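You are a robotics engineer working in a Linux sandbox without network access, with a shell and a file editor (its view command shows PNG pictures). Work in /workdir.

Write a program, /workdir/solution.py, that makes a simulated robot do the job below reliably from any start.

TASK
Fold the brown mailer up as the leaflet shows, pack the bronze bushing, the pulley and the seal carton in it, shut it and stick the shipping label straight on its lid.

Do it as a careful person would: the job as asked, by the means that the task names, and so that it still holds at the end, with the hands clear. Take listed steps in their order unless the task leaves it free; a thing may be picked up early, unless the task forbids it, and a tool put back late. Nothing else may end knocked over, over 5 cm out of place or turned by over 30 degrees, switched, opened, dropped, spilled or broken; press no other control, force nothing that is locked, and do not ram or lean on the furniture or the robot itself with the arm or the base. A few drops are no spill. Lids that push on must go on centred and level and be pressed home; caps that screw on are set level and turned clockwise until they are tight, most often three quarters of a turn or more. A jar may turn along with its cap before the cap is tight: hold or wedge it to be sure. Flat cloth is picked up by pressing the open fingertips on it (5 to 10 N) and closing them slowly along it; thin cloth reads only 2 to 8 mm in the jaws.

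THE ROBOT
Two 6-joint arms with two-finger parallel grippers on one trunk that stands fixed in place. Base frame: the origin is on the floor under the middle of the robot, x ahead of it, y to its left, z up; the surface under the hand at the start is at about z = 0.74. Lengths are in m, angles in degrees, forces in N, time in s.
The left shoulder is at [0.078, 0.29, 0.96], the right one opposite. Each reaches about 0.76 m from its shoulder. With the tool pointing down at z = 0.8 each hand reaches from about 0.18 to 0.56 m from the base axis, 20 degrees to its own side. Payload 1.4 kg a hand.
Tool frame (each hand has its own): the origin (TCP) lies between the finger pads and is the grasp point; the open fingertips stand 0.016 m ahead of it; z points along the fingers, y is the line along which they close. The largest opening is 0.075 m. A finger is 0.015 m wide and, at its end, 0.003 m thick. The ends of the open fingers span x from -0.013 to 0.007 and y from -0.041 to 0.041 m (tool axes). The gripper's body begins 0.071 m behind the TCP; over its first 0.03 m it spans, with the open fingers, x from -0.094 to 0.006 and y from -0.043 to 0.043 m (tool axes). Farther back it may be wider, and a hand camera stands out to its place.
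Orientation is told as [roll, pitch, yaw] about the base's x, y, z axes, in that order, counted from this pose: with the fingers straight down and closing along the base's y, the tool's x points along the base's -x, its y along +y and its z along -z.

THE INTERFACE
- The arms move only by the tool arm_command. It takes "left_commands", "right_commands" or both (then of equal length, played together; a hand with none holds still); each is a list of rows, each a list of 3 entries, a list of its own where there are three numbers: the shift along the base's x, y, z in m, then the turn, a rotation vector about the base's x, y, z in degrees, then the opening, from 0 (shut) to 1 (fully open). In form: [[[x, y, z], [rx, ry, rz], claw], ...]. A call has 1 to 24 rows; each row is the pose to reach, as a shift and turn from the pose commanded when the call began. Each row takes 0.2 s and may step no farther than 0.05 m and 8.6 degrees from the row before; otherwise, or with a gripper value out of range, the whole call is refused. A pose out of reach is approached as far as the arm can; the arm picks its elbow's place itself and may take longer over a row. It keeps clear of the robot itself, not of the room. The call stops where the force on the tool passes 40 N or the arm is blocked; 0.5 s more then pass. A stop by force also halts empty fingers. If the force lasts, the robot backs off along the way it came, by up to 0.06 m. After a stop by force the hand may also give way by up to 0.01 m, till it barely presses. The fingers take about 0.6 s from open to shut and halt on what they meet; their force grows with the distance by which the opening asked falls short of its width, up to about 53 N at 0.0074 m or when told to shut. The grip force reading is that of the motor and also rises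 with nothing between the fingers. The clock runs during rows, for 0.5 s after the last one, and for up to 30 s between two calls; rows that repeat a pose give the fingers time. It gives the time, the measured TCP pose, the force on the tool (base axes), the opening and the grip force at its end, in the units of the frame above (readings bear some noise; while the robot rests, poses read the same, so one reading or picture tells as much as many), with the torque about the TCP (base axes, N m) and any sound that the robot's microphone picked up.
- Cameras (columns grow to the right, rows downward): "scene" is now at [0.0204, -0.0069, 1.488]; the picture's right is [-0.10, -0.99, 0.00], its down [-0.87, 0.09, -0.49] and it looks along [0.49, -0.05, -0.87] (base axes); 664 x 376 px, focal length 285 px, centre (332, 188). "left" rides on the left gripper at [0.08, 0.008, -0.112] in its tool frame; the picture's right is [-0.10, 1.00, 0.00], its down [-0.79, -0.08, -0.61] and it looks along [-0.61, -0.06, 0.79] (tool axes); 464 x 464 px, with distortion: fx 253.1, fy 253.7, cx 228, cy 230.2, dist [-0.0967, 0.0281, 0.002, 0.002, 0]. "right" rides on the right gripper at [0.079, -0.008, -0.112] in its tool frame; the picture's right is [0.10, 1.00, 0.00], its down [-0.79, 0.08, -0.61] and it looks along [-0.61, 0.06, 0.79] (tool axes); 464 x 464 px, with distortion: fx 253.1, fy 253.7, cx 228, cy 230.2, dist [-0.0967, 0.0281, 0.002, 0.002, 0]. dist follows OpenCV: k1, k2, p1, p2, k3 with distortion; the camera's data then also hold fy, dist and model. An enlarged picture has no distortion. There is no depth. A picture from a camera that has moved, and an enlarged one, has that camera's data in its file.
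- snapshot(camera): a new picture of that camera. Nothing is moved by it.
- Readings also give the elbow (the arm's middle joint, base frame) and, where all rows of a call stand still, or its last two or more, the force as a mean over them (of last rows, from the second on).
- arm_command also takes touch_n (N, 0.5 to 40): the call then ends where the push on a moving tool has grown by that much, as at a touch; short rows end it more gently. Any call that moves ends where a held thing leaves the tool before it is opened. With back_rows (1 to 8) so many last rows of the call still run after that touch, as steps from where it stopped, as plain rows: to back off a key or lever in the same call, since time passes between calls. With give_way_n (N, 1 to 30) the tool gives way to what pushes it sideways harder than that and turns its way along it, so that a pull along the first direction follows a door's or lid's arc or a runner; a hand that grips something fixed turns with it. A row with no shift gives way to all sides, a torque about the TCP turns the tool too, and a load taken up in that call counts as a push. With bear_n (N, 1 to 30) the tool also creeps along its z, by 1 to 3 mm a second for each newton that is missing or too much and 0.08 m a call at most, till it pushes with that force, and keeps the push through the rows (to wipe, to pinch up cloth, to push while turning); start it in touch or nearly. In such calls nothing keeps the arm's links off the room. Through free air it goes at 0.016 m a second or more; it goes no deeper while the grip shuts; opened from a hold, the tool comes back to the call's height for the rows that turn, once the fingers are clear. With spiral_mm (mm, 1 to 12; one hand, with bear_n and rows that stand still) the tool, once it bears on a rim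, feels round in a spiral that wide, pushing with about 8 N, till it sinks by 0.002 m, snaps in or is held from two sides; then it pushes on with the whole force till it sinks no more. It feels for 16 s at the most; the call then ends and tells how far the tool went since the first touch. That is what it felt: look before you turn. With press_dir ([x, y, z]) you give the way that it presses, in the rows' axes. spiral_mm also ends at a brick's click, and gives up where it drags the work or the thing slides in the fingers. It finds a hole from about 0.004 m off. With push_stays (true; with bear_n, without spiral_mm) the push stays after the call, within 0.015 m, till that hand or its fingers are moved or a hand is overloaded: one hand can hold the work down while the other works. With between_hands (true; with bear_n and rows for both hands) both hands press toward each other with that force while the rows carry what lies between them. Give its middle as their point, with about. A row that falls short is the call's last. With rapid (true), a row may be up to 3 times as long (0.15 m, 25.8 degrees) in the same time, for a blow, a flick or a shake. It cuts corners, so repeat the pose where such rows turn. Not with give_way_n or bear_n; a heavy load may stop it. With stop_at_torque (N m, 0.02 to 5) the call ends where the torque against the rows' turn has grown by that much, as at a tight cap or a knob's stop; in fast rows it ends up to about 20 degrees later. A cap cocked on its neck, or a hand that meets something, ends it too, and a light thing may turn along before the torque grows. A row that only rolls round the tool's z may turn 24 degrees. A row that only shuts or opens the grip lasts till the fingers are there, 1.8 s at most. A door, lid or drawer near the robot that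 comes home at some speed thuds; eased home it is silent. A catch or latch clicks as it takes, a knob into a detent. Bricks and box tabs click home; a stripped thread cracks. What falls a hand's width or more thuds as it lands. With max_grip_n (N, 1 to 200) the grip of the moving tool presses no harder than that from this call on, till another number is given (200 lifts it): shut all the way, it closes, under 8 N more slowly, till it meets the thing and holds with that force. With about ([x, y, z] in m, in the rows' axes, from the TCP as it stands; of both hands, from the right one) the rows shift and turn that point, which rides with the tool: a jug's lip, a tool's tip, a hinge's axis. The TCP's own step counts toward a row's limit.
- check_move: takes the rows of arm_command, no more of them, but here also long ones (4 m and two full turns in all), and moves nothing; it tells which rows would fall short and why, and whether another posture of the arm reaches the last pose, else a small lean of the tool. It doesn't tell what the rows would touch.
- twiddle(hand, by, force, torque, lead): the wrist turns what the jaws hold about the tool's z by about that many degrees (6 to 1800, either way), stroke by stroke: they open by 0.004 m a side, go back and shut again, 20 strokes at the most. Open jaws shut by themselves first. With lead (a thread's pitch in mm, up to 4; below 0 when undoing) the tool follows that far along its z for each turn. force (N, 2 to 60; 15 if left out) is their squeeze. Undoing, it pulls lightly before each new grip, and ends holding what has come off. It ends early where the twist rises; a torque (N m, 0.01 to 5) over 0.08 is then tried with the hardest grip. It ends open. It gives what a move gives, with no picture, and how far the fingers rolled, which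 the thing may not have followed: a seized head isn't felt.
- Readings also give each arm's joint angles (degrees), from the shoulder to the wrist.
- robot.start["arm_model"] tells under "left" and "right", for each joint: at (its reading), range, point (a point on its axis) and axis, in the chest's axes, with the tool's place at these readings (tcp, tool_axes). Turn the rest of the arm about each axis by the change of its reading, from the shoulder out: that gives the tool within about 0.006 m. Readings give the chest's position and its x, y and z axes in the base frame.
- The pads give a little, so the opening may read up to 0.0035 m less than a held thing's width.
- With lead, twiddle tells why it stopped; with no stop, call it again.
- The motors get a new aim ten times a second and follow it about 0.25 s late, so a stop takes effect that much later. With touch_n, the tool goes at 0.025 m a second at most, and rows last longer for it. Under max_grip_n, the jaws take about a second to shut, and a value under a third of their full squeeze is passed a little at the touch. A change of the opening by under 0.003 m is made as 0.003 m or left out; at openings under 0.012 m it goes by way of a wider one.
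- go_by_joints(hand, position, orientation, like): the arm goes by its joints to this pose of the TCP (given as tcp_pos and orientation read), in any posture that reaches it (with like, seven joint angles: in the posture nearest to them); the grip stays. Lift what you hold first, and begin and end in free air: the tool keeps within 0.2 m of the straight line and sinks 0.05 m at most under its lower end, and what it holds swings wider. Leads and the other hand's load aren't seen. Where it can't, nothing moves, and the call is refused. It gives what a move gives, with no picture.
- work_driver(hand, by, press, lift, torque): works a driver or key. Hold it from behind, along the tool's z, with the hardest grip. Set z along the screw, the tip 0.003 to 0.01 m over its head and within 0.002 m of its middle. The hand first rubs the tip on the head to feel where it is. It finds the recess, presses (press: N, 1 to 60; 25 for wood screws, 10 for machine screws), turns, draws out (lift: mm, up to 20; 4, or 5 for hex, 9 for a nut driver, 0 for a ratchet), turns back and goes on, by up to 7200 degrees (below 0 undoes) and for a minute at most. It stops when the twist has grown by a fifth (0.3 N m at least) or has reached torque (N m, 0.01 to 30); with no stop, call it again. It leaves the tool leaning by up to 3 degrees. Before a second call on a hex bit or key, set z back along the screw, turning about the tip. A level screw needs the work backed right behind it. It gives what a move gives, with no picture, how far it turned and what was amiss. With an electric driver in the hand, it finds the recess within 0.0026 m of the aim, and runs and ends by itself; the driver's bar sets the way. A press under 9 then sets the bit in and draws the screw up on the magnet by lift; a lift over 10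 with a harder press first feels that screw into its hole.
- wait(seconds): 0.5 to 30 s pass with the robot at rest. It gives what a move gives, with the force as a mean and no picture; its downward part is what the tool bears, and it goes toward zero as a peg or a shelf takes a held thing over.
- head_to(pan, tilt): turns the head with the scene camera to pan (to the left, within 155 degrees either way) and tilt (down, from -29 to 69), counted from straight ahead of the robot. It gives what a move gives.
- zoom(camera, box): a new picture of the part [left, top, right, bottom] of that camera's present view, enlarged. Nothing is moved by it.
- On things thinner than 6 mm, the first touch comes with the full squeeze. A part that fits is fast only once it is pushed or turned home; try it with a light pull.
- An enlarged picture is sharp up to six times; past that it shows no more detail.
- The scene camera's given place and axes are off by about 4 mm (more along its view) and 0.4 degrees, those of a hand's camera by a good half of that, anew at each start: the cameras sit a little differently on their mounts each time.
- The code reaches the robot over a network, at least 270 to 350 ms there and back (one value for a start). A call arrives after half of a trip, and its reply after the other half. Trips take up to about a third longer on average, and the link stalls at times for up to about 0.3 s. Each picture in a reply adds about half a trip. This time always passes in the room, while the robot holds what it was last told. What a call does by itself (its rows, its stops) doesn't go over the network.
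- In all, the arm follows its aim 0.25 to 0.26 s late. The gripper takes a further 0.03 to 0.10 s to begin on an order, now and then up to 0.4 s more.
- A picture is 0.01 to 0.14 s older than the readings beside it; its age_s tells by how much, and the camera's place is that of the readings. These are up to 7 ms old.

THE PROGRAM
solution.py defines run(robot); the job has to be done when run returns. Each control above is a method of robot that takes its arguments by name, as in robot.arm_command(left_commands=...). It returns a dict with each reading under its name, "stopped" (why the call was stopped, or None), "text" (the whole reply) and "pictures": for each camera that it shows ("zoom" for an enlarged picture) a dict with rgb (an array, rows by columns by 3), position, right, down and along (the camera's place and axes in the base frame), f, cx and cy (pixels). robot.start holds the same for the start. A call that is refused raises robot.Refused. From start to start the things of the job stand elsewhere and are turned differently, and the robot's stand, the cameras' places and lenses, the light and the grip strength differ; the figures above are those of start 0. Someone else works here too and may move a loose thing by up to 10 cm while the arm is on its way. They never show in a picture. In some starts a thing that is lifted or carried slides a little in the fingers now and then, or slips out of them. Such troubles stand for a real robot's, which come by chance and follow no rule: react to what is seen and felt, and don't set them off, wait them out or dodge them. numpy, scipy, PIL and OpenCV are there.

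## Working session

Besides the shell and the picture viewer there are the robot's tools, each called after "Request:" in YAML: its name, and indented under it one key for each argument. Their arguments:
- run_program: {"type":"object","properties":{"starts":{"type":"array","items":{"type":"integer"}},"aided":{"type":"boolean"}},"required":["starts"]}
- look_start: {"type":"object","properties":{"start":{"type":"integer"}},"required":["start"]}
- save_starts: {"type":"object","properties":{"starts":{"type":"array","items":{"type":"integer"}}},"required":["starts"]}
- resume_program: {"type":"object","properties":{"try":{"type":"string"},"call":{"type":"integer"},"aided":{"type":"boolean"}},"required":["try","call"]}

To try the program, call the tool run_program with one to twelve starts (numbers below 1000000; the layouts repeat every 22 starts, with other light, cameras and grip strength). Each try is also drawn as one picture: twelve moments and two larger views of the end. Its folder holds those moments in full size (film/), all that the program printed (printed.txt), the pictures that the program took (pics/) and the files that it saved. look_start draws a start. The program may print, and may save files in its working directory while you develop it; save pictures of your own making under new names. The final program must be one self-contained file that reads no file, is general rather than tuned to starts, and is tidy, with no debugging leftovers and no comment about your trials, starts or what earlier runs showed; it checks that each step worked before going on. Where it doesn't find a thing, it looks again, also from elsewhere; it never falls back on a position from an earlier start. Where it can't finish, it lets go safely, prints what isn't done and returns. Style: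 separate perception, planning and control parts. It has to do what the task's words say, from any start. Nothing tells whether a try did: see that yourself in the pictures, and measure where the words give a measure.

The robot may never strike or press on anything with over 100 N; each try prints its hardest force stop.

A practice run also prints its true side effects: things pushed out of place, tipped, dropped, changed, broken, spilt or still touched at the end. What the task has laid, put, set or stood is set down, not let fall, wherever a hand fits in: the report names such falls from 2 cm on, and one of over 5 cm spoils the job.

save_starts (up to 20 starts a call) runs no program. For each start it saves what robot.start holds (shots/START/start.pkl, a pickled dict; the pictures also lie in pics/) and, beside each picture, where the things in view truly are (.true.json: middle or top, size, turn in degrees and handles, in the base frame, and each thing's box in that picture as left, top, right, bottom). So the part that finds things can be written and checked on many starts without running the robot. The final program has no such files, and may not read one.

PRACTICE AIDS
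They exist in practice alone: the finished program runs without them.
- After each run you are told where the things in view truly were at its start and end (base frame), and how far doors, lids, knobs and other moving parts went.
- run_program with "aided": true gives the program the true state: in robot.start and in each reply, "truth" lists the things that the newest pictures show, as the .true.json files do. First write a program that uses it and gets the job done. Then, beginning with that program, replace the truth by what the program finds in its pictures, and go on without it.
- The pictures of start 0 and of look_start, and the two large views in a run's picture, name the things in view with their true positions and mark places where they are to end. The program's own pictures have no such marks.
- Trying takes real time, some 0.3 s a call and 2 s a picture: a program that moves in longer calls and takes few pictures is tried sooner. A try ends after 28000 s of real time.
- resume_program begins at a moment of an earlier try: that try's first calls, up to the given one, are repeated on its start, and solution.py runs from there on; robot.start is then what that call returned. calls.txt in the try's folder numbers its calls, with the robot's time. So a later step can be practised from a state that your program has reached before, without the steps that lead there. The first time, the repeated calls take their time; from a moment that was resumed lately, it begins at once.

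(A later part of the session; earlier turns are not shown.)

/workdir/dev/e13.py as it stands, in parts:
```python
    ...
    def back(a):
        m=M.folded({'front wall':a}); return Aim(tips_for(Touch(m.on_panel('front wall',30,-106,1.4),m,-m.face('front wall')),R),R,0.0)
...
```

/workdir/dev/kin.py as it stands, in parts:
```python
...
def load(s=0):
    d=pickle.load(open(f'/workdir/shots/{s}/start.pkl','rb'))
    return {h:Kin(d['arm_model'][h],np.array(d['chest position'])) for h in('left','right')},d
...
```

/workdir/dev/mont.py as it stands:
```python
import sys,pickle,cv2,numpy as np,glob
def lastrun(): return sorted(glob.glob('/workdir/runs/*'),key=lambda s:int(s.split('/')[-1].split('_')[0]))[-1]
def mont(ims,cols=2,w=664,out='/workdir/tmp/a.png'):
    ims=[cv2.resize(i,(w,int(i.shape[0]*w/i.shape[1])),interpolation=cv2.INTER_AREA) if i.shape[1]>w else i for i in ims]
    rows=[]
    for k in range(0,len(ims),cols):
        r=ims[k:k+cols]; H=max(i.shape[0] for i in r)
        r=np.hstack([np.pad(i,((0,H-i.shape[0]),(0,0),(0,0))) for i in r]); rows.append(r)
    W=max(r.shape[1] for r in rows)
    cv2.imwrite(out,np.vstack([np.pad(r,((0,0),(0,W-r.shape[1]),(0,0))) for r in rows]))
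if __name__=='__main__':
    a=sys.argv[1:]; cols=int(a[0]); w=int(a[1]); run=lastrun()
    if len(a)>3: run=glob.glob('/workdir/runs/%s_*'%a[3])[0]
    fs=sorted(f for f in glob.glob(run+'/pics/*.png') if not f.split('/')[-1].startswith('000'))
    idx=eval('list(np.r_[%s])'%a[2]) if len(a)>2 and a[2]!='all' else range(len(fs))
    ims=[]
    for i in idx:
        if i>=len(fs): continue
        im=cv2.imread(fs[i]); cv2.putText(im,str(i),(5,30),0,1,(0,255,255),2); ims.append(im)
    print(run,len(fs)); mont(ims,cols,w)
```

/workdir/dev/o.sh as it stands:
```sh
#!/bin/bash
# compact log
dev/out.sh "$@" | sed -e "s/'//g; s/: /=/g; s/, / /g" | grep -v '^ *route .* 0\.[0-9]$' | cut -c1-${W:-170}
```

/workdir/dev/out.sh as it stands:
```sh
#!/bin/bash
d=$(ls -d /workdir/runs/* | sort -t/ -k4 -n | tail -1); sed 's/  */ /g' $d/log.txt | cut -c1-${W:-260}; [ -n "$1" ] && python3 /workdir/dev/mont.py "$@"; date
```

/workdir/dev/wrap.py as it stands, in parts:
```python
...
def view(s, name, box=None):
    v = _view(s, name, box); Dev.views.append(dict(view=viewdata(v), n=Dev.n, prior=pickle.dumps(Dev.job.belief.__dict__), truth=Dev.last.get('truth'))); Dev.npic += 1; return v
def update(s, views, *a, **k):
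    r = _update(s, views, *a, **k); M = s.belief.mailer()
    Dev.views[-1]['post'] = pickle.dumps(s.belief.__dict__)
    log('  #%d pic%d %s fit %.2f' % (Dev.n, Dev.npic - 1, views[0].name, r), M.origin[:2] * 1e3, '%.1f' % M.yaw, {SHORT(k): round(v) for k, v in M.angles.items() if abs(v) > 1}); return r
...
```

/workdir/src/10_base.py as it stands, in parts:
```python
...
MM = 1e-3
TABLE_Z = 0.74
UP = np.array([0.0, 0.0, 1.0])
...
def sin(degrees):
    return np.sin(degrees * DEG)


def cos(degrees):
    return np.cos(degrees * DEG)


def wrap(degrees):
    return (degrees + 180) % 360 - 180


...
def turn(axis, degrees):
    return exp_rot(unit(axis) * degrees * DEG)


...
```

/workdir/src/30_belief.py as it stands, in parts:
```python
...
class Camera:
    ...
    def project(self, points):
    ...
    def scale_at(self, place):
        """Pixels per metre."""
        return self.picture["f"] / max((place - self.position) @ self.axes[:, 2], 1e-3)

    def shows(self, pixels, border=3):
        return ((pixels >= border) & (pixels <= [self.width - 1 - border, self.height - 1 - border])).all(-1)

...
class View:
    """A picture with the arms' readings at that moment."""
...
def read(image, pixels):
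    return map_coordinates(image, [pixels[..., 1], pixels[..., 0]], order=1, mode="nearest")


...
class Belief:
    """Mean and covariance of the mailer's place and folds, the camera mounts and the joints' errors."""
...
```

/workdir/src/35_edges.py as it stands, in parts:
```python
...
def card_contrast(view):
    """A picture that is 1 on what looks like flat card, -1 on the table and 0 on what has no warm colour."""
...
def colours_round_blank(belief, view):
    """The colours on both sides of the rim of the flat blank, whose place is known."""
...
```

```bash
cd /workdir && for n in 34 35 36; do echo "#### e$n"; cat dev/e$n.py; done; ls dev; for n in 25 26 27 28 29 30 31 32 33; do echo "#### e$n"; cat dev/e$n.py | head -12; done; cat tmp/t.py | head -40
```

```text
#### e34
def press_lid(job, h, x=0, y=-40, F=10):
    rig=job.rig; P=job.planner; M=job.mailer; l0=M.angles['lid']
    T=[touch_on(M,'lid',(x,200),{'lid':l,'tuck flap':t},f) for l,t,f in ((l0-8,100,0),(l0,100,1),(84,96,4),(90,92,F))]; T[0]=T[0]._replace(mailers=[M]); T=coming(T[0],.04)[::2]+T
    c,aims=P.stroke(h,T); log('press',c); tell(job,aims[-1:]); job.travel(h,aims[0]); rig.move(h,*aims[1:3])
    for a in aims[3:]: rig.move(h,a,step=5*MM,hold=2); ang(); show(h)
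    wait(job,2); ang(); job.let_go(h); ang('pressed')
def exp(job):
    true_things(job)
    press_lid(job,'left'); home(job); relook(job,lid=(88,4)); mark('pressed'); wait(job,10); ang()
    job.rig.swing({h:rest_aim(h) for h in HANDS}); mark('rest')
    job.eyes.close_view(np.array([.385,-.267,.8]),0.1)
    job.eyes.close_view(job.mailer.at(0,0,65),0.12)
    job.eyes.survey(0,45)
    job.eyes.close_view(np.array([.76,0.,.74]),0.25)
#### e35
def lab(tag=''):
    t=Dev.truth['shipping label']; log('  #%d'%Dev.n,tag,{k:v for k,v in t.items() if k not in ('name','box')})
def label_axes(yaw,az,lean,cam):
    d=turn(UP,yaw)@[sin(az),cos(az),0]; return tool_axes(d*sin(lean)-UP*cos(lean),cam*np.cross(d,UP))
def exp(job):
    true_things(job); rig=job.rig; M=job.mailer
    A=M.tool((0,-.2,1),(-1,0,0)); job.travel('left',Aim(M.at(-6,-75,90),A,0.0)); rig.move('left',Aim(M.at(-6,-68,40)),Aim(M.at(-6,33,40)),step=10*MM,hold=1); rig.move('left',Aim(M.at(-6,15,40)),Aim(M.at(-6,15,120)))
    rig.swing({'left':ready_aim('left')}); job.belief.expect_place(.005,2,M.at(0,91,0)[:2],M.yaw); 'DRY' in globals() or true_place(job); relook(job); ang(); mark('pushed')
    t=Dev.truth['shipping label']; c=np.array(t['centre'])+[.0095,.001,0]; yaw=t['yaw']; R=turn(UP,yaw); h='right'
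    A=label_axes(yaw,0,45,1); p=c+R@[0,-.022,0]
    job.planner.things=job.planner.things[:3]
    rig.swing({h:Aim(p-0.03*A[:,2]+0.06*UP,A,0.03)}); rig.move(h,Aim(p-0.035*A[:,2]),hold=2); rig.settle(h); rig.view(h)
    rig.approach(h,Aim(p,A)); rig.view(h); job.eyes.close_view(c,.1); lab('at'); mark('at')
    rig.move(h,Aim(width=0.0),hold=8,max_grip_n=20); show(h); rig.view(h); job.eyes.close_view(c,.1); lab('shut'); mark('gripped')
    for d in ((0,-.01,.005),(0,-.03,.015),(0,-.045,.04),(0,-.03,.09)):
        rig.move(h,Aim(p+R@d),step=5*MM,hold=1); show(h); rig.view(h); lab('pull')
    job.eyes.close_view(c,.15); mark('lifted')
#### e36
def lab(tag=''):
    t=Dev.truth['shipping label']; m=Dev.truth['brown mailer']; log('  #%d'%Dev.n,tag,Dev.job.mailer.axes.T@(np.array(t['centre'])-m['centre'])*1e3,t['yaw'],t['tilt'],t['foot_top_z'],'box',m['centre'],m['yaw'])
def label_axes(yaw,az,lean,cam):
    d=turn(UP,yaw)@[sin(az),cos(az),0]; return tool_axes(d*sin(lean)-UP*cos(lean),cam*np.cross(d,UP))
def exp(job):
    true_things(job); rig=job.rig; M=job.mailer; h='right'; L=57; z0=66; P=job.planner
    def at(Y,left,lean=50,up=0):
        A=label_axes(M.yaw,0,lean,1); return Aim(M.at(20,Y,z0+up)-left*MM*A[:,2],A)
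    job.travel(h,at(35,L,up=50)._replace(width=0.0)); rig.approach(h,at(35,L,up=8)); rig.view(h); peek(0,0,66,.12); lab('hover'); mark('hover')
    for a in (at(35,L),at(11.7,L-23.3),at(-11.7,L-46.7)):
        rig.move(h,a,step=4*MM,hold=2); show(h); rig.view(h); lab()
    mark('laid')
    c,hold=P.hold('left',[M.at(x,22,66) for x in (0,10,20)],6,[M],rig.arms[h].balls()); log('hold',c); tell(job,[hold]); why(job,'left',hold,[M])
    job.hold_down('left',hold,6); rig.view(h); lab('held'); mark('held')
    a=rig.arms[h].aim(); rig.move(h,Aim(a.tip+0.004*UP,width=0.012),hold=4,max_grip_n=200); rig.view(h); lab('open')
    rig.move(h,Aim(a.tip+M.way(0,-.03,.012)),step=4*MM,hold=1); show(h); rig.view(h); lab('out')
    rig.move(h,Aim(a.tip+M.way(0,-.04,.06))); job.let_go('left'); home(job); peek(0,0,66,.12); lab('free'); mark('free')
dry.py
e1.py
e10.py
e11.py
e12.py
e13.py
e14.py
e15.py
e16.py
e17.py
e18.py
e19.py
e2.py
e20.py
e21.py
e22.py
e23.py
e24.py
e25.py
e26.py
e27.py
e28.py
e29.py
e3.py
e30.py
e31.py
e32.py
e33.py
e34.py
e35.py
e36.py
e37.py
e4.py
e5.py
e6.py
e7.py
e8.py
e9.py
fake.py
fric.py
gview.py
kin.py
lags.py
lay.py
mk.py
model.py
mont.py
o.sh
o2.sh
off.py
out.sh
reach_items.py
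reach_label.py
rect.py
t1.py
tops.py
wrap.py
x.py
#### e25
def exp(job):
    true_things(job)
    shift_box(job,(.345,.03),-90); home(job); relook(job); mark('shifted')
    fold_wing(job,'right'); home(job); relook(job); mark('wingR')
    fold_wing(job,'left'); home(job); relook(job); mark('wings')
    crease_tuck(job,'left',top=138); job.let_go('right'); home(job); relook(job); mark('tuck')
#### e26
def exp(job):
    true_things(job)
    fold_wing(job,'left'); home(job); relook(job); mark('wings')
    crease_tuck(job,'left',top=138); job.let_go('right'); home(job); relook(job); mark('tuck')
#### e27
def exp(job):
    true_things(job); true_place(job,(.0105,.001)); relook(job,.004); mark('seen')
    shut(job,'left'); home(job); relook(job); mark('shut'); wait(job,10); ang()
#### e28
def exp(job):
    true_things(job)
    shut(job); home(job); relook(job); mark('shut'); wait(job,10); ang()
#### e29
def exp(job):
    true_things(job)
    crease_tuck(job,'left',top=138); mark('tuck'); job.rig.move('left',Aim(width=0.0))
    fold_wing(job,'left'); home(job); relook(job); mark('wingL')
    fold_wing(job,'right'); home(job); relook(job); mark('wings')
#### e30
def exp(job):
    true_things(job)
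    resync(job,'right'); resync(job,'left'); fold_wing(job,'right'); home(job); relook(job); mark('wings')
    job.rig.swing({'right':rest_aim('right')})
    pack(job,'seal carton',[(x,y) for x in (-5,) for y in (-12,-6,0,6,12)]); mark('p1')
    pack(job,'pulley',[(x,y) for x in (47,) for y in (-8,-4,0,4,8)]); mark('p2')
    pack(job,'bronze bushing',[(x,y) for x in (-57,) for y in (-12,-6,0,6,12)]); home(job); relook(job); mark('packed')
#### e31
def exp(job):
    true_things(job)
    resync(job,'right'); resync(job,'left'); fold_wing(job,'right'); home(job); relook(job); mark('wings')
    if job.mailer.angles['right lid wing']<80: return
    job.rig.swing({'right':rest_aim('right')})
    pack(job,'seal carton',[(-5,y) for y in (-12,-6,0,6,12)]); mark('p1')
    pack(job,'pulley',[(47,y) for y in (-8,-4,0,4,8)]); mark('p2')
    pack(job,'bronze bushing',[(-57,y) for y in (-12,-6,0,6,12)]); home(job); relook(job); mark('packed')
    shut(job); home(job); relook(job,lid=(86,6)); mark('shut'); wait(job,10); ang()
#### e32
def exp(job):
    true_things(job); resync(job,'left'); job.rig.move('left',Aim(width=JAW_SPAN),max_grip_n=200); true_place(job)
    pack(job,'pulley',[(47,y) for y in (-8,-4,0,4,8)]); mark('p2')
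    pack(job,'bronze bushing',[(-57,y) for y in (-12,-6,0,6,12)]); home(job); relook(job); mark('packed')
    shut(job); home(job); relook(job,lid=(86,6)); mark('shut'); wait(job,10); ang()
#### e33
def exp(job):
    true_things(job); relook(job)
    fold_wing(job,'right'); home(job); relook(job); mark('packed')
    if job.mailer.angles['right lid wing']<80: return
    shut(job); home(job); relook(job,lid=(86,6)); mark('shut'); wait(job,10); ang()
import sys,json,glob,pickle,time; sys.path.insert(0,'/workdir/dev')
exec(''.join(open(f).read() for f in sorted(glob.glob('/workdir/src/[1-3]*.py'))))
np.set_printoptions(suppress=True,precision=1,linewidth=200)
SHORT = lambda k: ''.join(w[0] for w in k.replace('lid wing','Wing').replace('wall top','Top').replace('outer wall','Outer').replace('inner wall','Inner').split())
v=pickle.load(open('/workdir/runs/025_start5/views.pkl','rb'))[1]; B=Belief(); B.__dict__.update(pickle.loads(v['post'])); view=View(*v['view']); B.colours={'scene':card_contrast(view)[1]}; col=colours_round_blank(B,view)
rng=np.random.default_rng(0)
CASES={('047',1):['front wall','left front ear','right front ear'],('068',0):['front wall','back wall','left front ear','left back ear'],('068',2):['front wall','back wall','right front ear','right back ear'],('069',2):['front wall','back wall'],
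('069',3):['right inner wall'],('069',5):['left inner wall'],('069',6):[],('075',1):['tuck flap','lid','left lid wing'],('075',2):['lid','right lid wing'],('078',0):['lid','right lid wing'],('082',0):['lid','right lid wing'],('082',1):['lid','right lid wing'],('082',2):['lid','tuck flap']}
for (run,k),doubt in CASES.items():
  v=pickle.load(open('/workdir/runs/%s_start5/views.pkl'%run,'rb'))[k]
  for rep in range(2):
        B=Belief(); B.__dict__.update(pickle.loads(v['post'])); B.colours={'scene':col}; B.fix_calibration(); view=View(*v['view']); old=B.mailer()
        T={t['name'].replace('brown mailer ',''):t['now'] for t in v['truth'] if 'now' in t}; m=[t for t in v['truth'] if t['name']=='brown mailer'][0]; c=np.array(m['centre'][:2])+[.0095,.0005]
        B.expect_place(.01,3,c+rng.normal(0,.015,2),m['yaw']+rng.normal(0,4))
        for n in CREASES:
            a=T.get(n,old.angles[n]); s=10 if n in doubt else 2 if n in ('lid','tuck flap') or 'wing' in n else 1
            B.expect_fold(n,s,a+rng.normal(0,s*.8))
        t=time.time(); S=ShapeSearch(B,view); st=S.best(S.expected); M=B.mailer(st); mis=S.misfit(st)
        sp=B.spread(); B0=pickle.loads(pickle.dumps(B))
        def refine(st,w):
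            B=pickle.loads(pickle.dumps(B0)); M=B.mailer(st); B.expect_place(.003,1,st[:2],M.yaw)
            for n in CREASES: B.expect_fold(n,min(w,sp[6+CREASES.index(n)]/DEG),M.angles[n])
            return fit_edges(B,[view],None,(5,3,2))
        st=S.polished(refine(st,4)[0][:22]); M=B.mailer(st); mean,cov,mm=refine(st,1.5); M2=B.mailer(mean)
        print(run,k,'%.1fs mis %d share %.2f'%(time.time()-t,mis,match_share(mm)),(M.origin[:2]-c)*1e3,(M2.origin[:2]-c)*1e3,'%.1f'%(M2.yaw-m['yaw']),' '.join('%s %d:%d/%d'%(SHORT(n),T[n],M.angles[n]-T[n],M2.angles[n]-T[n]) for n in T if n in doubt))
```

View /workdir/start0/pics/000_scene.png

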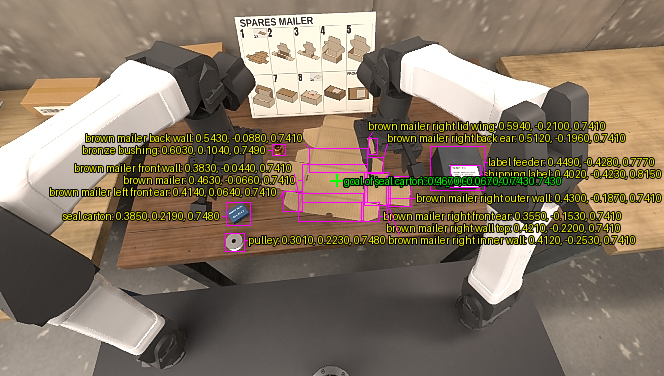

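```bash
cd /workdir && cat > dev/layouts.py <<'E'
import json,glob,numpy as np
def layout(s):
    d={}
    for f in glob.glob('/workdir/shots/%d/pics/*.true.json'%s):
        t=json.load(open(f)); t=t if isinstance(t,list) else t.get('things',t)
        for x in t: d[x['name']]=x
    return d
if __name__=='__main__':
  for s in range(22):
    d=layout(s); f=lambda n,y=False:('(%.0f,%.0f%s)'%(d[n]['centre'][0]*1e3,d[n]['centre'][1]*1e3,',%.0f'%d[n]['yaw'] if y else '') if n in d else '-')
    print(s,'M',f('brown mailer',1),'F',f('label feeder',1),'B',f('bronze bushing'),'P',f('pulley'),'C',f('seal carton',1),[k for k in d if not k.startswith(('brown','label f','bronze','pulley','seal','shipping'))])
E
python3 dev/layouts.py; cat dev/tops.py; ls runs | tail -12; cat dev/o2.sh
```

```text
0 M (463,-66,-105) F (449,-428,-96) B (603,104) P (301,223) C (385,219,-57) []
1 M (532,100,131) F - B (402,443) P (413,337) C (616,275,-121) []
2 M (478,126,-74) F - B (454,378) P (490,513) C (612,481,-83) []
3 M (338,-2,-105) F - B (548,393) P (503,249) C (418,375,86) []
4 M (361,98,-127) F (551,-179,-69) B (416,391) P (605,334) C (317,540,86) []
5 M (353,160,-91) F (423,-270,-94) B (293,471) P (457,446) C (604,357,109) []
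6 M (545,21,80) F - B (336,260) P (624,361) C (437,252,59) []
7 M (376,-55,-75) F - B (508,300) P (475,395) C (588,158,143) []
8 M (400,42,-87) F - B (482,263) P (330,369) C (436,342,1) []
9 M (390,-23,-106) F - B (387,231) P (388,328) C (594,126,-97) []
10 M (492,94,-76) F - B (465,484) P (456,389) C (572,316,110) []
11 M (482,39,132) F - B (516,287) P (554,414) C (586,190,10) []
12 M (360,-35,145) F - B (378,181) P (430,250) C (493,110,172) []
13 M (472,-17,-102) F (547,-426,-94) B (622,335) P (439,241) C (596,231,-82) []
14 M (425,-40,-87) F (561,-361,-93) B (616,253) P (391,333) C (477,256,62) []
15 M (461,135,-95) F - B (581,303) P (745,274) C (511,436,-37) []
16 M (431,8,-136) F - B (496,224) P (417,299) C (623,241,-107) []
17 M (355,72,-90) F - B (327,325) P (621,294) C (551,303,-72) []
18 M (447,17,-79) F - B (427,408) P (530,365) C (561,281,-6) []
19 M (489,120,126) F - B (366,439) P (501,417) C (691,348,-111) []
20 M (454,-16,-51) F - B (544,217) P (547,333) C (429,252,4) []
21 M (494,-153,26) F (436,-370,-84) B (506,258) P (532,158) C (312,337,2) []
import sys,json,glob,pickle; sys.path.insert(0,'/workdir/dev')
exec(''.join(open(f).read() for f in sorted(glob.glob('/workdir/src/*.py'))))
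import mont
ims=[]
for s in range(22):
    st=pickle.load(open('/workdir/shots/%d/start.pkl'%s,'rb')); p=st['pictures']['scene']
    cam=Camera(p,np.array(p['position']),np.column_stack([p['right'],p['down'],p['along']]))
    X,Y=np.meshgrid(np.arange(1.0,.1,-.004),np.arange(.75,-.65,-.004),indexing='ij')
    px=cam.project(np.dstack([X,Y,0*X+TABLE_Z])).astype(np.float32)
    im=cv2.remap(p['rgb'][...,::-1].copy(),px[...,0],px[...,1],cv2.INTER_LINEAR)
    for x in (.2,.3,.7): r=int((1-x)/.004); im[r,::4]=(0,255,255)
    for y in (.5,0,.6): c=int((.75-y)/.004); im[::4,c]=(0,255,255)
    cv2.putText(im,str(s),(5,25),0,.8,(0,255,0),2); ims.append(im)
mont.mont(ims,5,350)
080_start5
081_start5
082_start5
083_start5
084_start5
085_start5
086_start1
086_start10
086_start12
086_start15
086_start19
086_start4
#!/bin/bash
# compact log for the second half
W=400 dev/o.sh "$@" | grep -v "lean" | sed -E 's/ (lbe|lfe|rbe|rfe|lO|rO|lT|rT|lI|rI)=-?[0-9]+//g; s/\{(lbe|lfe|rbe|rfe|lO|rO|lT|rT|lI|rI)=-?[0-9]+/{/; s/\[0\.([0-9]+) (-?)0\.([0-9]+) 0\.74[0-9]*\]/\1,\2\3/' | cut -c1-130
```

```bash
cd /workdir && head -20 dev/reach_label.py | cut -c1-600; cat dev/mont.py; cat dev/o.sh; python3 - <<'E'
import pickle,sys,numpy as np,cv2
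sys.path.insert(0,'dev'); import mont
ims=[]
for s in (4,15):
    V=pickle.load(open('runs/086_start%d/views.pkl'%s,'rb'))
    for v in V[-7:]:
        im=v['view'][1]['rgb'][...,::-1].copy(); ims.append(cv2.resize(im,(400,400*im.shape[0]//im.shape[1])) if im.shape[0]==im.shape[1] else cv2.copyMakeBorder(cv2.resize(im,(400,226)),0,174,0,0,0))
for r,k in (('076',0),('077',0),('078',1),('078',4)):
    V=[v for v in pickle.load(open('runs/%s_start5/views.pkl'%r,'rb')) if v['view'][0]!='scene']
    if len(V)>k: ims.append(cv2.resize(V[k]['view'][1]['rgb'][...,::-1].copy(),(400,400)))
mont.mont(ims,6,300)
E
```

```text
import sys,json,glob; sys.path.insert(0,'/workdir/dev')
exec(''.join(open(f).read() for f in sorted(glob.glob('/workdir/src/*.py'))))
np.set_printoptions(suppress=True,precision=2,linewidth=200)
def pose(c,yaw,az,lean,cam):
    R=turn(UP,yaw); d=R@[sin(az),cos(az),0]; z=d*sin(lean)-UP*cos(lean)
    return c+R@[-0.028*np.sign(az)*(abs(az)>20),-0.024,0],tool_axes(z,cam*np.cross(d,UP))
def ok(h,p,A):
    ch=CHAINS[h]; q=ch.solve(p,A)
    if ch.margin(q)<8: return False
    B=ch.balls(q,0.02); n=len(hand_balls(0))
    return room_to_body(B[:n+5]).min()>0 and (B[:,2]-B[:,3]).min()>TABLE_Z+.01
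def line(h,c,yaw,lean):
    return ''.join('.ab*'[ok(h,*pose(c,yaw,az,lean,1))+2*ok(h,*pose(c,yaw,az,lean,-1))] for az in range(-90,91,15))
for s in range(22):
    T={t['name']:t for f in ('scene','left','right') for t in json.load(open('/workdir/shots/%d/pics/000_%s.true.json'%(s,f)))['things']}
    f=T.get('shipping label')
    if not f: print(s,'none',T.get('label feeder')); continue
    c=np.array(f['centre'])
    print('%2d %.2f %.2f %4.0f'%(s,*c[:2],f['yaw']),' '.join(h[0]+str(l)+' '+line(h,c,f['yaw'],l) for h in ('right','left') for l in (45,60,75)))
for x,y,yaw in ((.345,.03,-90),(.40,0,-90),(.45,-.05,-90),(.40,-.1,-90)):
import sys,pickle,cv2,numpy as np,glob
def lastrun(): return sorted(glob.glob('/workdir/runs/*'),key=lambda s:int(s.split('/')[-1].split('_')[0]))[-1]
def mont(ims,cols=2,w=664,out='/workdir/tmp/a.png'):
    ims=[cv2.resize(i,(w,int(i.shape[0]*w/i.shape[1])),interpolation=cv2.INTER_AREA) if i.shape[1]>w else i for i in ims]
    rows=[]
    for k in range(0,len(ims),cols):
        r=ims[k:k+cols]; H=max(i.shape[0] for i in r)
        r=np.hstack([np.pad(i,((0,H-i.shape[0]),(0,0),(0,0))) for i in r]); rows.append(r)
    W=max(r.shape[1] for r in rows)
    cv2.imwrite(out,np.vstack([np.pad(r,((0,0),(0,W-r.shape[1]),(0,0))) for r in rows]))
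if __name__=='__main__':
    a=sys.argv[1:]; cols=int(a[0]); w=int(a[1]); run=lastrun()
    if len(a)>3: run=glob.glob('/workdir/runs/%s_*'%a[3])[0]
    fs=sorted(f for f in glob.glob(run+'/pics/*.png') if not f.split('/')[-1].startswith('000'))
    idx=eval('list(np.r_[%s])'%a[2]) if len(a)>2 and a[2]!='all' else range(len(fs))
    ims=[]
    for i in idx:
        if i>=len(fs): continue
        im=cv2.imread(fs[i]); cv2.putText(im,str(i),(5,30),0,1,(0,255,255),2); ims.append(im)
    print(run,len(fs)); mont(ims,cols,w)
#!/bin/bash
# compact log
dev/out.sh "$@" | sed -e "s/'//g; s/: /=/g; s/, / /g" | grep -v '^ *route .* 0\.[0-9]$' | cut -c1-${W:-170}
```

View /workdir/tmp/a.png

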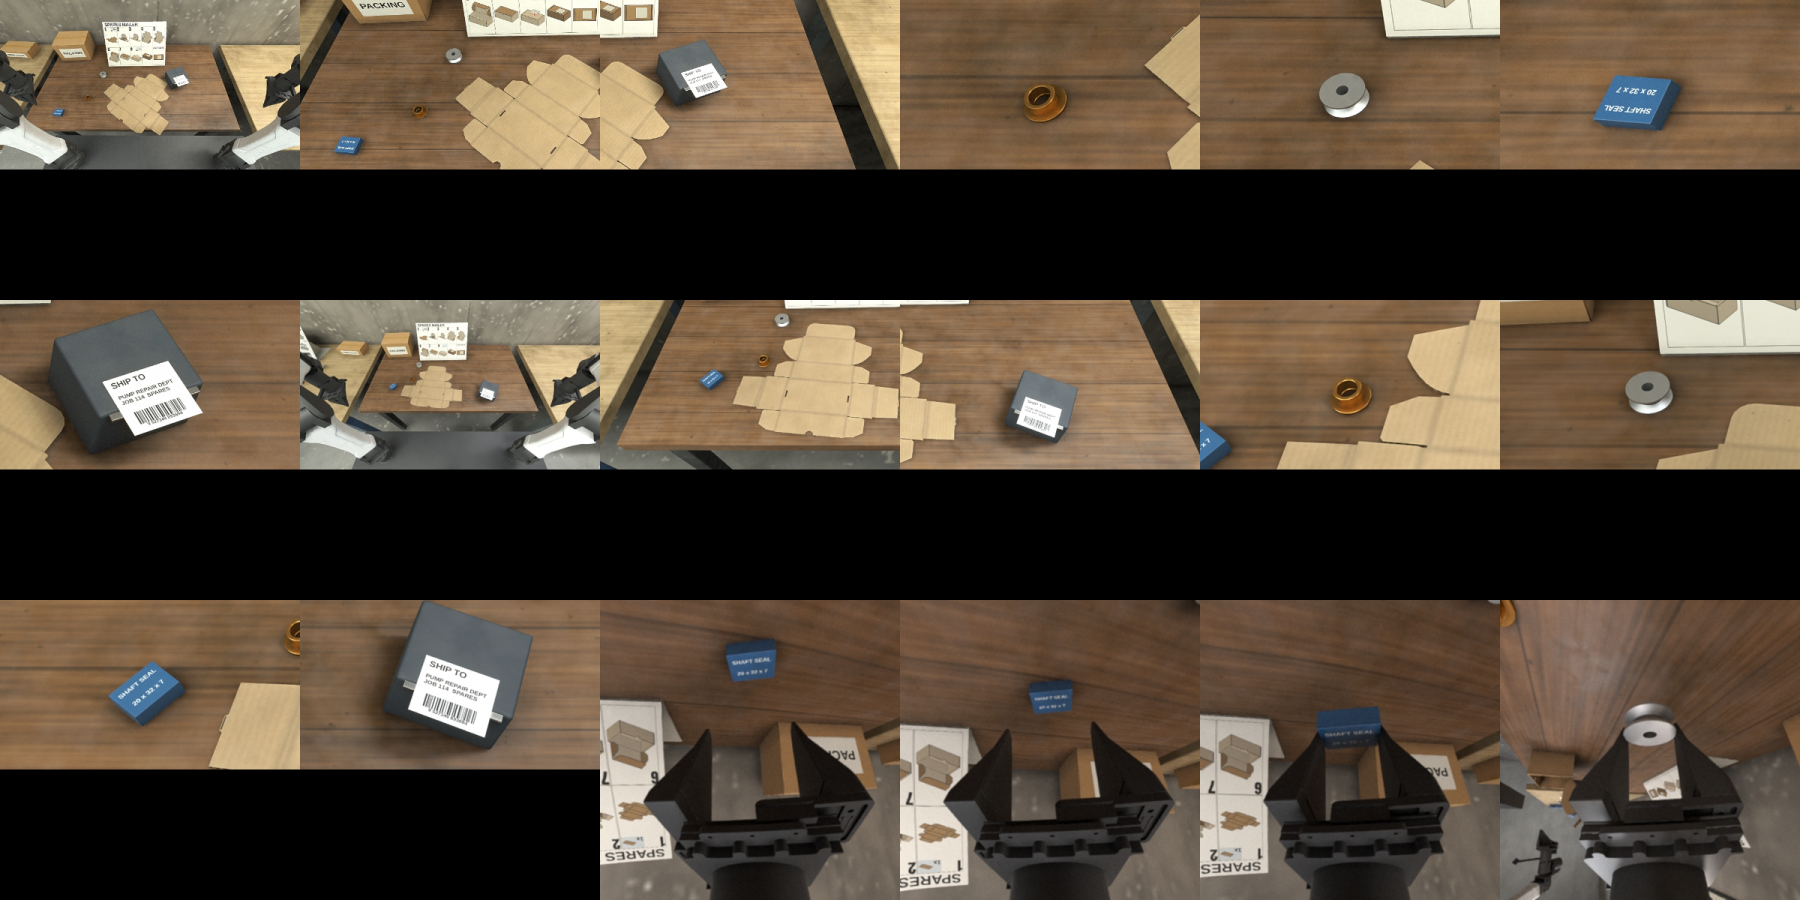

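```bash
cd /workdir && python3 - <<'E'
import json
for s in range(22):
    T={t['name']:t for f in ('scene','left','right') for t in json.load(open('/workdir/shots/%d/pics/000_%s.true.json'%(s,f)))['things']}
    f=T.get('shipping label'); print(s,f and (f['centre'],f['yaw'],f.get('size')),end=' | ')
print(); print([ (k,T[k].get('size')) for k in T if not k.startswith('brown mailer ')])
E
cat > src/40_things.py <<'E'


def rings(*layers):
    return MM * np.array([(radius * cos(a), radius * sin(a), z) for radius, z in layers for a in range(0, 360, 20)])


def block(x, y, z):
    return MM * np.array([(a * x, b * y, c * z) for a in (-0.5, 0.5) for b in (-0.5, 0.5) for c in (0, 1)])


CARTON, PULLEY, BUSHING, LABEL = "seal carton", "pulley", "bronze bushing", "shipping label"
PARTS = (CARTON, PULLEY, BUSHING)
SHAPES = {
    CARTON: block(50, 40, 17),
    PULLEY: rings((21, 0), (21, 17)),
    BUSHING: rings((19.5, 0), (19.5, 3), (15, 18)),
    LABEL: block(80, 70, 0),
}
FEEDER_TOP = TABLE_Z + 0.075
FEEDER_MIDDLE = np.array([0.0, 0.048, 0.0])  # from the middle of the label that it offers


class Sighting(NamedTuple):
    """The middle of a thing's foot, its yaw, and how well the picture shows it there (1 at best)."""
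    place: np.ndarray
    yaw: float
    quality: float

    def at(self, offset):
        return self.place + np.array(offset) @ turn(UP, self.yaw).T


def thing_evidence(name, view, colours, scale):
    """A picture that is 1 where the colour is that of a thing and -1 where it is not."""
    warmth, light = view.warmth - colours.warmth, view.light - colours.light
    neutral = np.minimum((-0.2 - warmth) / 0.06, (warmth + 0.65) / 0.1)
    if name == BUSHING:
        margin = (warmth + 1.5 * (view.yellow - colours.yellow) - 0.25) / 0.15
    elif name == CARTON:
        margin = (-0.6 - warmth) / 0.15
    elif name == PULLEY:
        margin = np.minimum(neutral, np.clip((light + 1.0) / 0.4, -0.2, 1))
    else:
        side = 2 * int(4 * MM * scale) + 1
        margin = cv2.morphologyEx(np.minimum(neutral, (light + 0.3) / 0.15), cv2.MORPH_CLOSE, np.ones((side, side)))
    return np.clip(margin, -1, 1).astype(np.float32)


def top_view(image, camera, xs, ys, height):
    """A picture's values over a level grid, 0 where it has none."""
    grid = np.stack(np.meshgrid(xs, ys, [height], indexing="ij"), -1)[:, :, 0]
    pixels = camera.project(grid)
    return (read(image, pixels) * camera.shows(pixels, 1)).astype(np.float32)


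def find_thing(name, belief, view, near, reach):
    """The best sighting of a thing within some reach of a place."""
    camera, shape = belief.camera(view)[0], SHAPES[name]
    evidence = thing_evidence(name, view, belief.colours[view.name], camera.scale_at(near))
    cell, inner, outer = 2.5 * MM, 0.8 * shape[:, 1].max(), np.linalg.norm(shape[:, :2], axis=1).max()
    steps = np.arange(-int(1.6 * outer / cell), int(1.6 * outer / cell) + 1) * cell
    radii = np.hypot(*np.meshgrid(steps, steps))
    disc, ring = radii < inner, (radii > 1.25 * outer) & (radii < 1.6 * outer)
    steps = np.arange(-reach - 2 * outer, reach + 2 * outer, cell)
    top = top_view(evidence, camera, near[0] + steps, near[1] + steps, near[2] + shape[:, 2].mean())
    scores = cv2.filter2D(top, -1, disc / disc.sum() - ring / ring.sum())
    scores[np.hypot(*np.meshgrid(steps, steps)) > reach] = -2
    start = near[:2] + steps[list(np.unravel_index(scores.argmax(), scores.shape))]

    def covered(pose, growth=1.0):
        points = Sighting(np.r_[pose[:2], near[2]], pose[2], 0).at(shape * [growth, growth, 1])
        hull = cv2.convexHull(np.round(16 * camera.project(points)).astype(np.int32))
        return cv2.fillConvexPoly(np.zeros(evidence.shape, np.uint8), hull, 1, shift=4) > 0

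    pose = max((np.r_[start, yaw] for yaw in range(-90, 90, 15)), key=lambda pose: evidence[covered(pose)].sum())
    best = evidence[covered(pose)].sum()
    for size in (4, 2, 1, 2, 0.5, 1, 0.5):
        for move in size * np.vstack([np.diag([MM, MM, 1.5]), -np.diag([MM, MM, 1.5])]):
            while (score := evidence[covered(pose + move)].sum()) > best:
                pose, best = pose + move, score
    around = evidence[covered(pose, 1.6) & ~covered(pose, 1.2)]
    quality = best / max(covered(pose).sum(), 1) - np.maximum(around, 0).sum() / max(len(around), 1)
    return Sighting(np.r_[pose[:2], near[2]], pose[2], float(quality))


def facing_feeder(label, belief, view):
    """The sighting of the label on its feeder, turned so that its Y points into the feeder's dark body."""
    camera = belief.camera(view)[0]

    def warmth_behind(option):
        return read(view.warmth, camera.project(option.at([(x, 0.085, 0) for x in (-0.03, 0, 0.03)]))).mean()

    return min((label, label._replace(yaw=wrap(label.yaw + 180))), key=warmth_behind)


class Table:
    """Where the table's top is free: from its front edge to what stands at its back."""

    XS, YS = np.arange(0.15, 0.95, 0.005), np.arange(-0.7, 0.7, 0.005)

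    def __init__(self, belief, view):
        camera, colours = belief.camera(view)[0], belief.colours[view.name]
        warm, bright = view.warmth > colours.warmth - 0.24, view.light > colours.light - 0.28
        wood, paper, bare = (
            top_view(mask.astype(np.float32), camera, self.XS, self.YS, TABLE_Z) > 0.5
            for mask in (warm, bright & ~warm, warm & ~bright)
        )
        self.front = self.XS[np.argmax(wood[:, np.abs(self.YS) < 0.45].mean(1) > 0.75)] + 0.01
        leaflet = (paper[:, np.abs(self.YS) < 0.4].sum(1) > 30) & (self.XS > self.front + 0.3)
        self.back = self.XS[np.argmax(leaflet)] if leaflet.any() else self.front + 0.45
        self.bare = cv2.blur(bare.astype(np.float32), (17, 17))

    def is_bare(self, place):
        return self.bare[np.searchsorted(self.XS, place[0]), np.searchsorted(self.YS, place[1])] > 0.9
E
cat > tmp/t2.py <<'E'
import sys,json,glob,pickle,time; sys.path.insert(0,'/workdir/dev')
exec(''.join(open(f).read() for f in sorted(glob.glob('/workdir/src/[1-4]*.py'))))
np.set_printoptions(suppress=True,precision=1,linewidth=200)
for s in (1,4,10,15,19):
    V=pickle.load(open('/workdir/runs/086_start%d/views.pkl'%s,'rb')); B=Belief(); B.__dict__.update(pickle.loads(V[-1]['prior'])); view=View(*V[1]['view']); B.colours={'scene':card_contrast(view)[1]}; B.colours['scene']=colours_round_blank(B,view)
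    ov=View(*V[-7]['view']); T={t['name']:t for v in V[-7:] for t in v['truth']}; off=B.mean[:2]-T['brown mailer']['centre'][:2]; tb=Table(B,ov); print(s,'table %.3f %.3f'%(tb.front,tb.back),off*1e3)
    for n,v in zip((BUSHING,PULLEY,CARTON,LABEL),V[-4:]):
        t=time.time(); c=np.array(T[n]['centre'][:2])+off
        a=find_thing(n,B,ov,np.array([.5,-.3,FEEDER_TOP] if n==LABEL else [.5,.3,TABLE_Z]),.4); b=find_thing(n,B,View(*v['view']),a.place,.03)
        if n==LABEL: b=facing_feeder(b,B,View(*v['view']))
        print('   ',n,(a.place[:2]-c)*1e3,'%.2f'%a.quality,(b.place[:2]-c)*1e3,'%.2f'%b.quality,'yaw %.1f'%(b.yaw-T[n]['yaw']),'%.1fs'%(time.time()-t))
E
python3 tmp/t2.py
```

```text
0 ([0.402, -0.423, 0.815], -96.0, [0.076, 0.07, 0.0]) | 1 ([0.575, -0.277, 0.815], -113.0, [0.076, 0.07, 0.0]) | 2 ([0.601, -0.25, 0.815], -85.0, [0.076, 0.07, 0.0]) | 3 ([0.408, -0.379, 0.815], -92.0, [0.076, 0.07, 0.0]) | 4 ([0.507, -0.196, 0.815], -69.0, [0.076, 0.07, 0.0]) | 5 ([0.375, -0.267, 0.815], -94.0, [0.076, 0.07, 0.0]) | 6 ([0.448, -0.389, 0.815], -59.0, [0.076, 0.07, 0.0]) | 7 ([0.365, -0.341, 0.815], -98.0, [0.076, 0.07, 0.0]) | 8 ([0.414, -0.281, 0.815], -88.0, [0.076, 0.07, 0.0]) | 9 ([0.584, -0.354, 0.815], -116.0, [0.076, 0.07, 0.0]) | 10 None | 11 ([0.448, -0.339, 0.815], -124.0, [0.076, 0.07, 0.0]) | 12 ([0.379, -0.43, 0.815], -58.0, [0.076, 0.07, 0.0]) | 13 ([0.499, -0.423, 0.815], -94.0, [0.076, 0.07, 0.0]) | 14 ([0.513, -0.358, 0.815], -93.0, [0.076, 0.07, 0.0]) | 15 ([0.412, -0.253, 0.815], -114.0, [0.076, 0.07, 0.0]) | 16 ([0.607, -0.302, 0.815], -93.0, [0.076, 0.07, 0.0]) | 17 ([0.571, -0.268, 0.815], -58.0, [0.076, 0.07, 0.0]) | 18 ([0.589, -0.223, 0.815], -109.0, [0.076, 0.07, 0.0]) | 19 ([0.601, -0.137, 0.815], -124.0, [0.076, 0.07, 0.0]) | 20 ([0.477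, -0.384, 0.815], -94.0, [0.076, 0.07, 0.0]) | 21 ([0.389, -0.375, 0.815], -84.0, [0.076, 0.07, 0.0]) | 
[('brown mailer', [0.186, 0.103, 0.003]), ('bronze bushing', [0.039, 0.039, 0.018]), ('pulley', [0.042, 0.042, 0.017]), ('seal carton', [0.05, 0.04, 0.017]), ('shipping label', [0.076, 0.07, 0.0]), ('label feeder', [0.12, 0.118, 0.075])]
1 table 0.320 0.790 [-2.2  4.8]
    bronze bushing [-5.3 -2.3] 0.79 [-5.3 -2.3] 0.90 yaw 81.8 0.0s
    pulley [-3.3  1.2] 0.74 [-3.3 -0.3] 0.94 yaw -69.5 0.0s
    seal carton [2.1 4.7] 0.52 [-1.9 -0.3] 0.89 yaw 179.5 0.0s
    shipping label [6.9 0.4] 0.93 [ 3.6 -1.4] 0.93 yaw 0.5 0.1s
4 table 0.220 0.695 [-5.4  1.3]
    bronze bushing [0.4 3.2] 0.94 [-0.1  0.2] 0.91 yaw -96.5 0.0s
    pulley [0.9 2.7] 0.79 [-0.1  1.2] 0.94 yaw -119.5 0.0s
    seal carton [1.4 5.1] 0.68 [-0.1  2.1] 0.90 yaw -181.2 0.0s
    shipping label [ 2.6 -1.1] 0.95 [-0.2  0.1] 0.92 yaw 0.0 0.1s
10 table 0.310 0.755 [-6.   2.1]
    bronze bushing [-0.5  1.9] 0.87 [-2.   0.4] 0.92 yaw -164.0 0.0s
    pulley [-0.5  1.9] 0.92 [-2.   0.9] 0.94 yaw 43.5 0.0s
    seal carton [0.  0.4] 0.61 [-1.   0.9] 0.88 yaw -179.0 0.0s
    shipping label [3.2 0.1] 0.97 [ 1.4 -2.2] 0.94 yaw 0.5 0.0s
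15 table 0.315 0.815 [-1.2 -0.2]
    bronze bushing [ 1.2 -0.3] 0.94 [-0.8 -0.8] 0.97 yaw -162.5 0.0s
    pulley [ 2.7 -0.8] 0.66 [-0.3 -1.3] 0.91 yaw -109.5 0.0s
    seal carton [2.7 3.2] 0.49 [1.1 0.6] 0.87 yaw 0.2 0.0s
    shipping label [ 1.4 -1.1] 0.97 [ 0.1 -1.9] 0.93 yaw 0.0 0.1s
19 table 0.270 0.785 [0.  2.3]
    bronze bushing [-2.5 -0.3] 0.84 [-3.  -1.3] 0.91 yaw -44.8 0.0s
    pulley [-2.5  1.2] 0.78 [-2.   0.2] 0.94 yaw -148.0 0.0s
    seal carton [-0.6  4.1] 0.42 [-2.1  0.6] 0.87 yaw 179.2 0.0s
    shipping label [5.7 2.9] 0.94 [1.9 0.1] 0.93 yaw 1.0 0.0s
```

```bash
cd /workdir && sed -i 's/LABEL: block(80, 70, 0)/LABEL: block(76, 70, 0)/' src/40_things.py; grep -A3 -n "nudge" runs/069_start5/log.txt | grep "#" | cut -c1-200 | head; grep -n "rest" runs/068_start5/log.txt | cut -c1-200 | head -5
```

```text
6:  #239 nudged [0.375, 0.135, 0.741] -90.0 0 {'bw': 93, 'fw': 78, 'lbe': 96, 'lfe': 96, 'rbe': 96, 'rfe': 96}
8-  #240  [0.375, 0.135, 0.741] -90.0 0 {'bw': 93, 'fw': 78, 'lbe': 96, 'lfe': 96, 'rbe': 96}
12:  #249 nudged [0.375, 0.135, 0.741] -90.0 0 {'bw': 93, 'fw': 88, 'lbe': 96, 'lfe': 96, 'lW': 1, 'rbe': 96, 'rfe': 96}
14-  #250  [0.375, 0.135, 0.741] -90.0 0 {'bw': 93, 'fw': 88, 'lbe': 96, 'lfe': 96, 'lW': 1, 'l': -29, 'rfe': 96}
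20:  #227 rest [0.375, 0.136, 0.741] -90.0 0 {'bw': 72, 'fw': 78, 'lbe': 96, 'lfe': 96, 'lW': 1, 'rbe': 96, 'rfe': 97}
32:  #242 rest [0.375, 0.142, 0.742] -91.0 0 {'bw': 73, 'fw': 78, 'l': -29, 'rbe': 96, 'rfe': 96, 'rI': 15}
```

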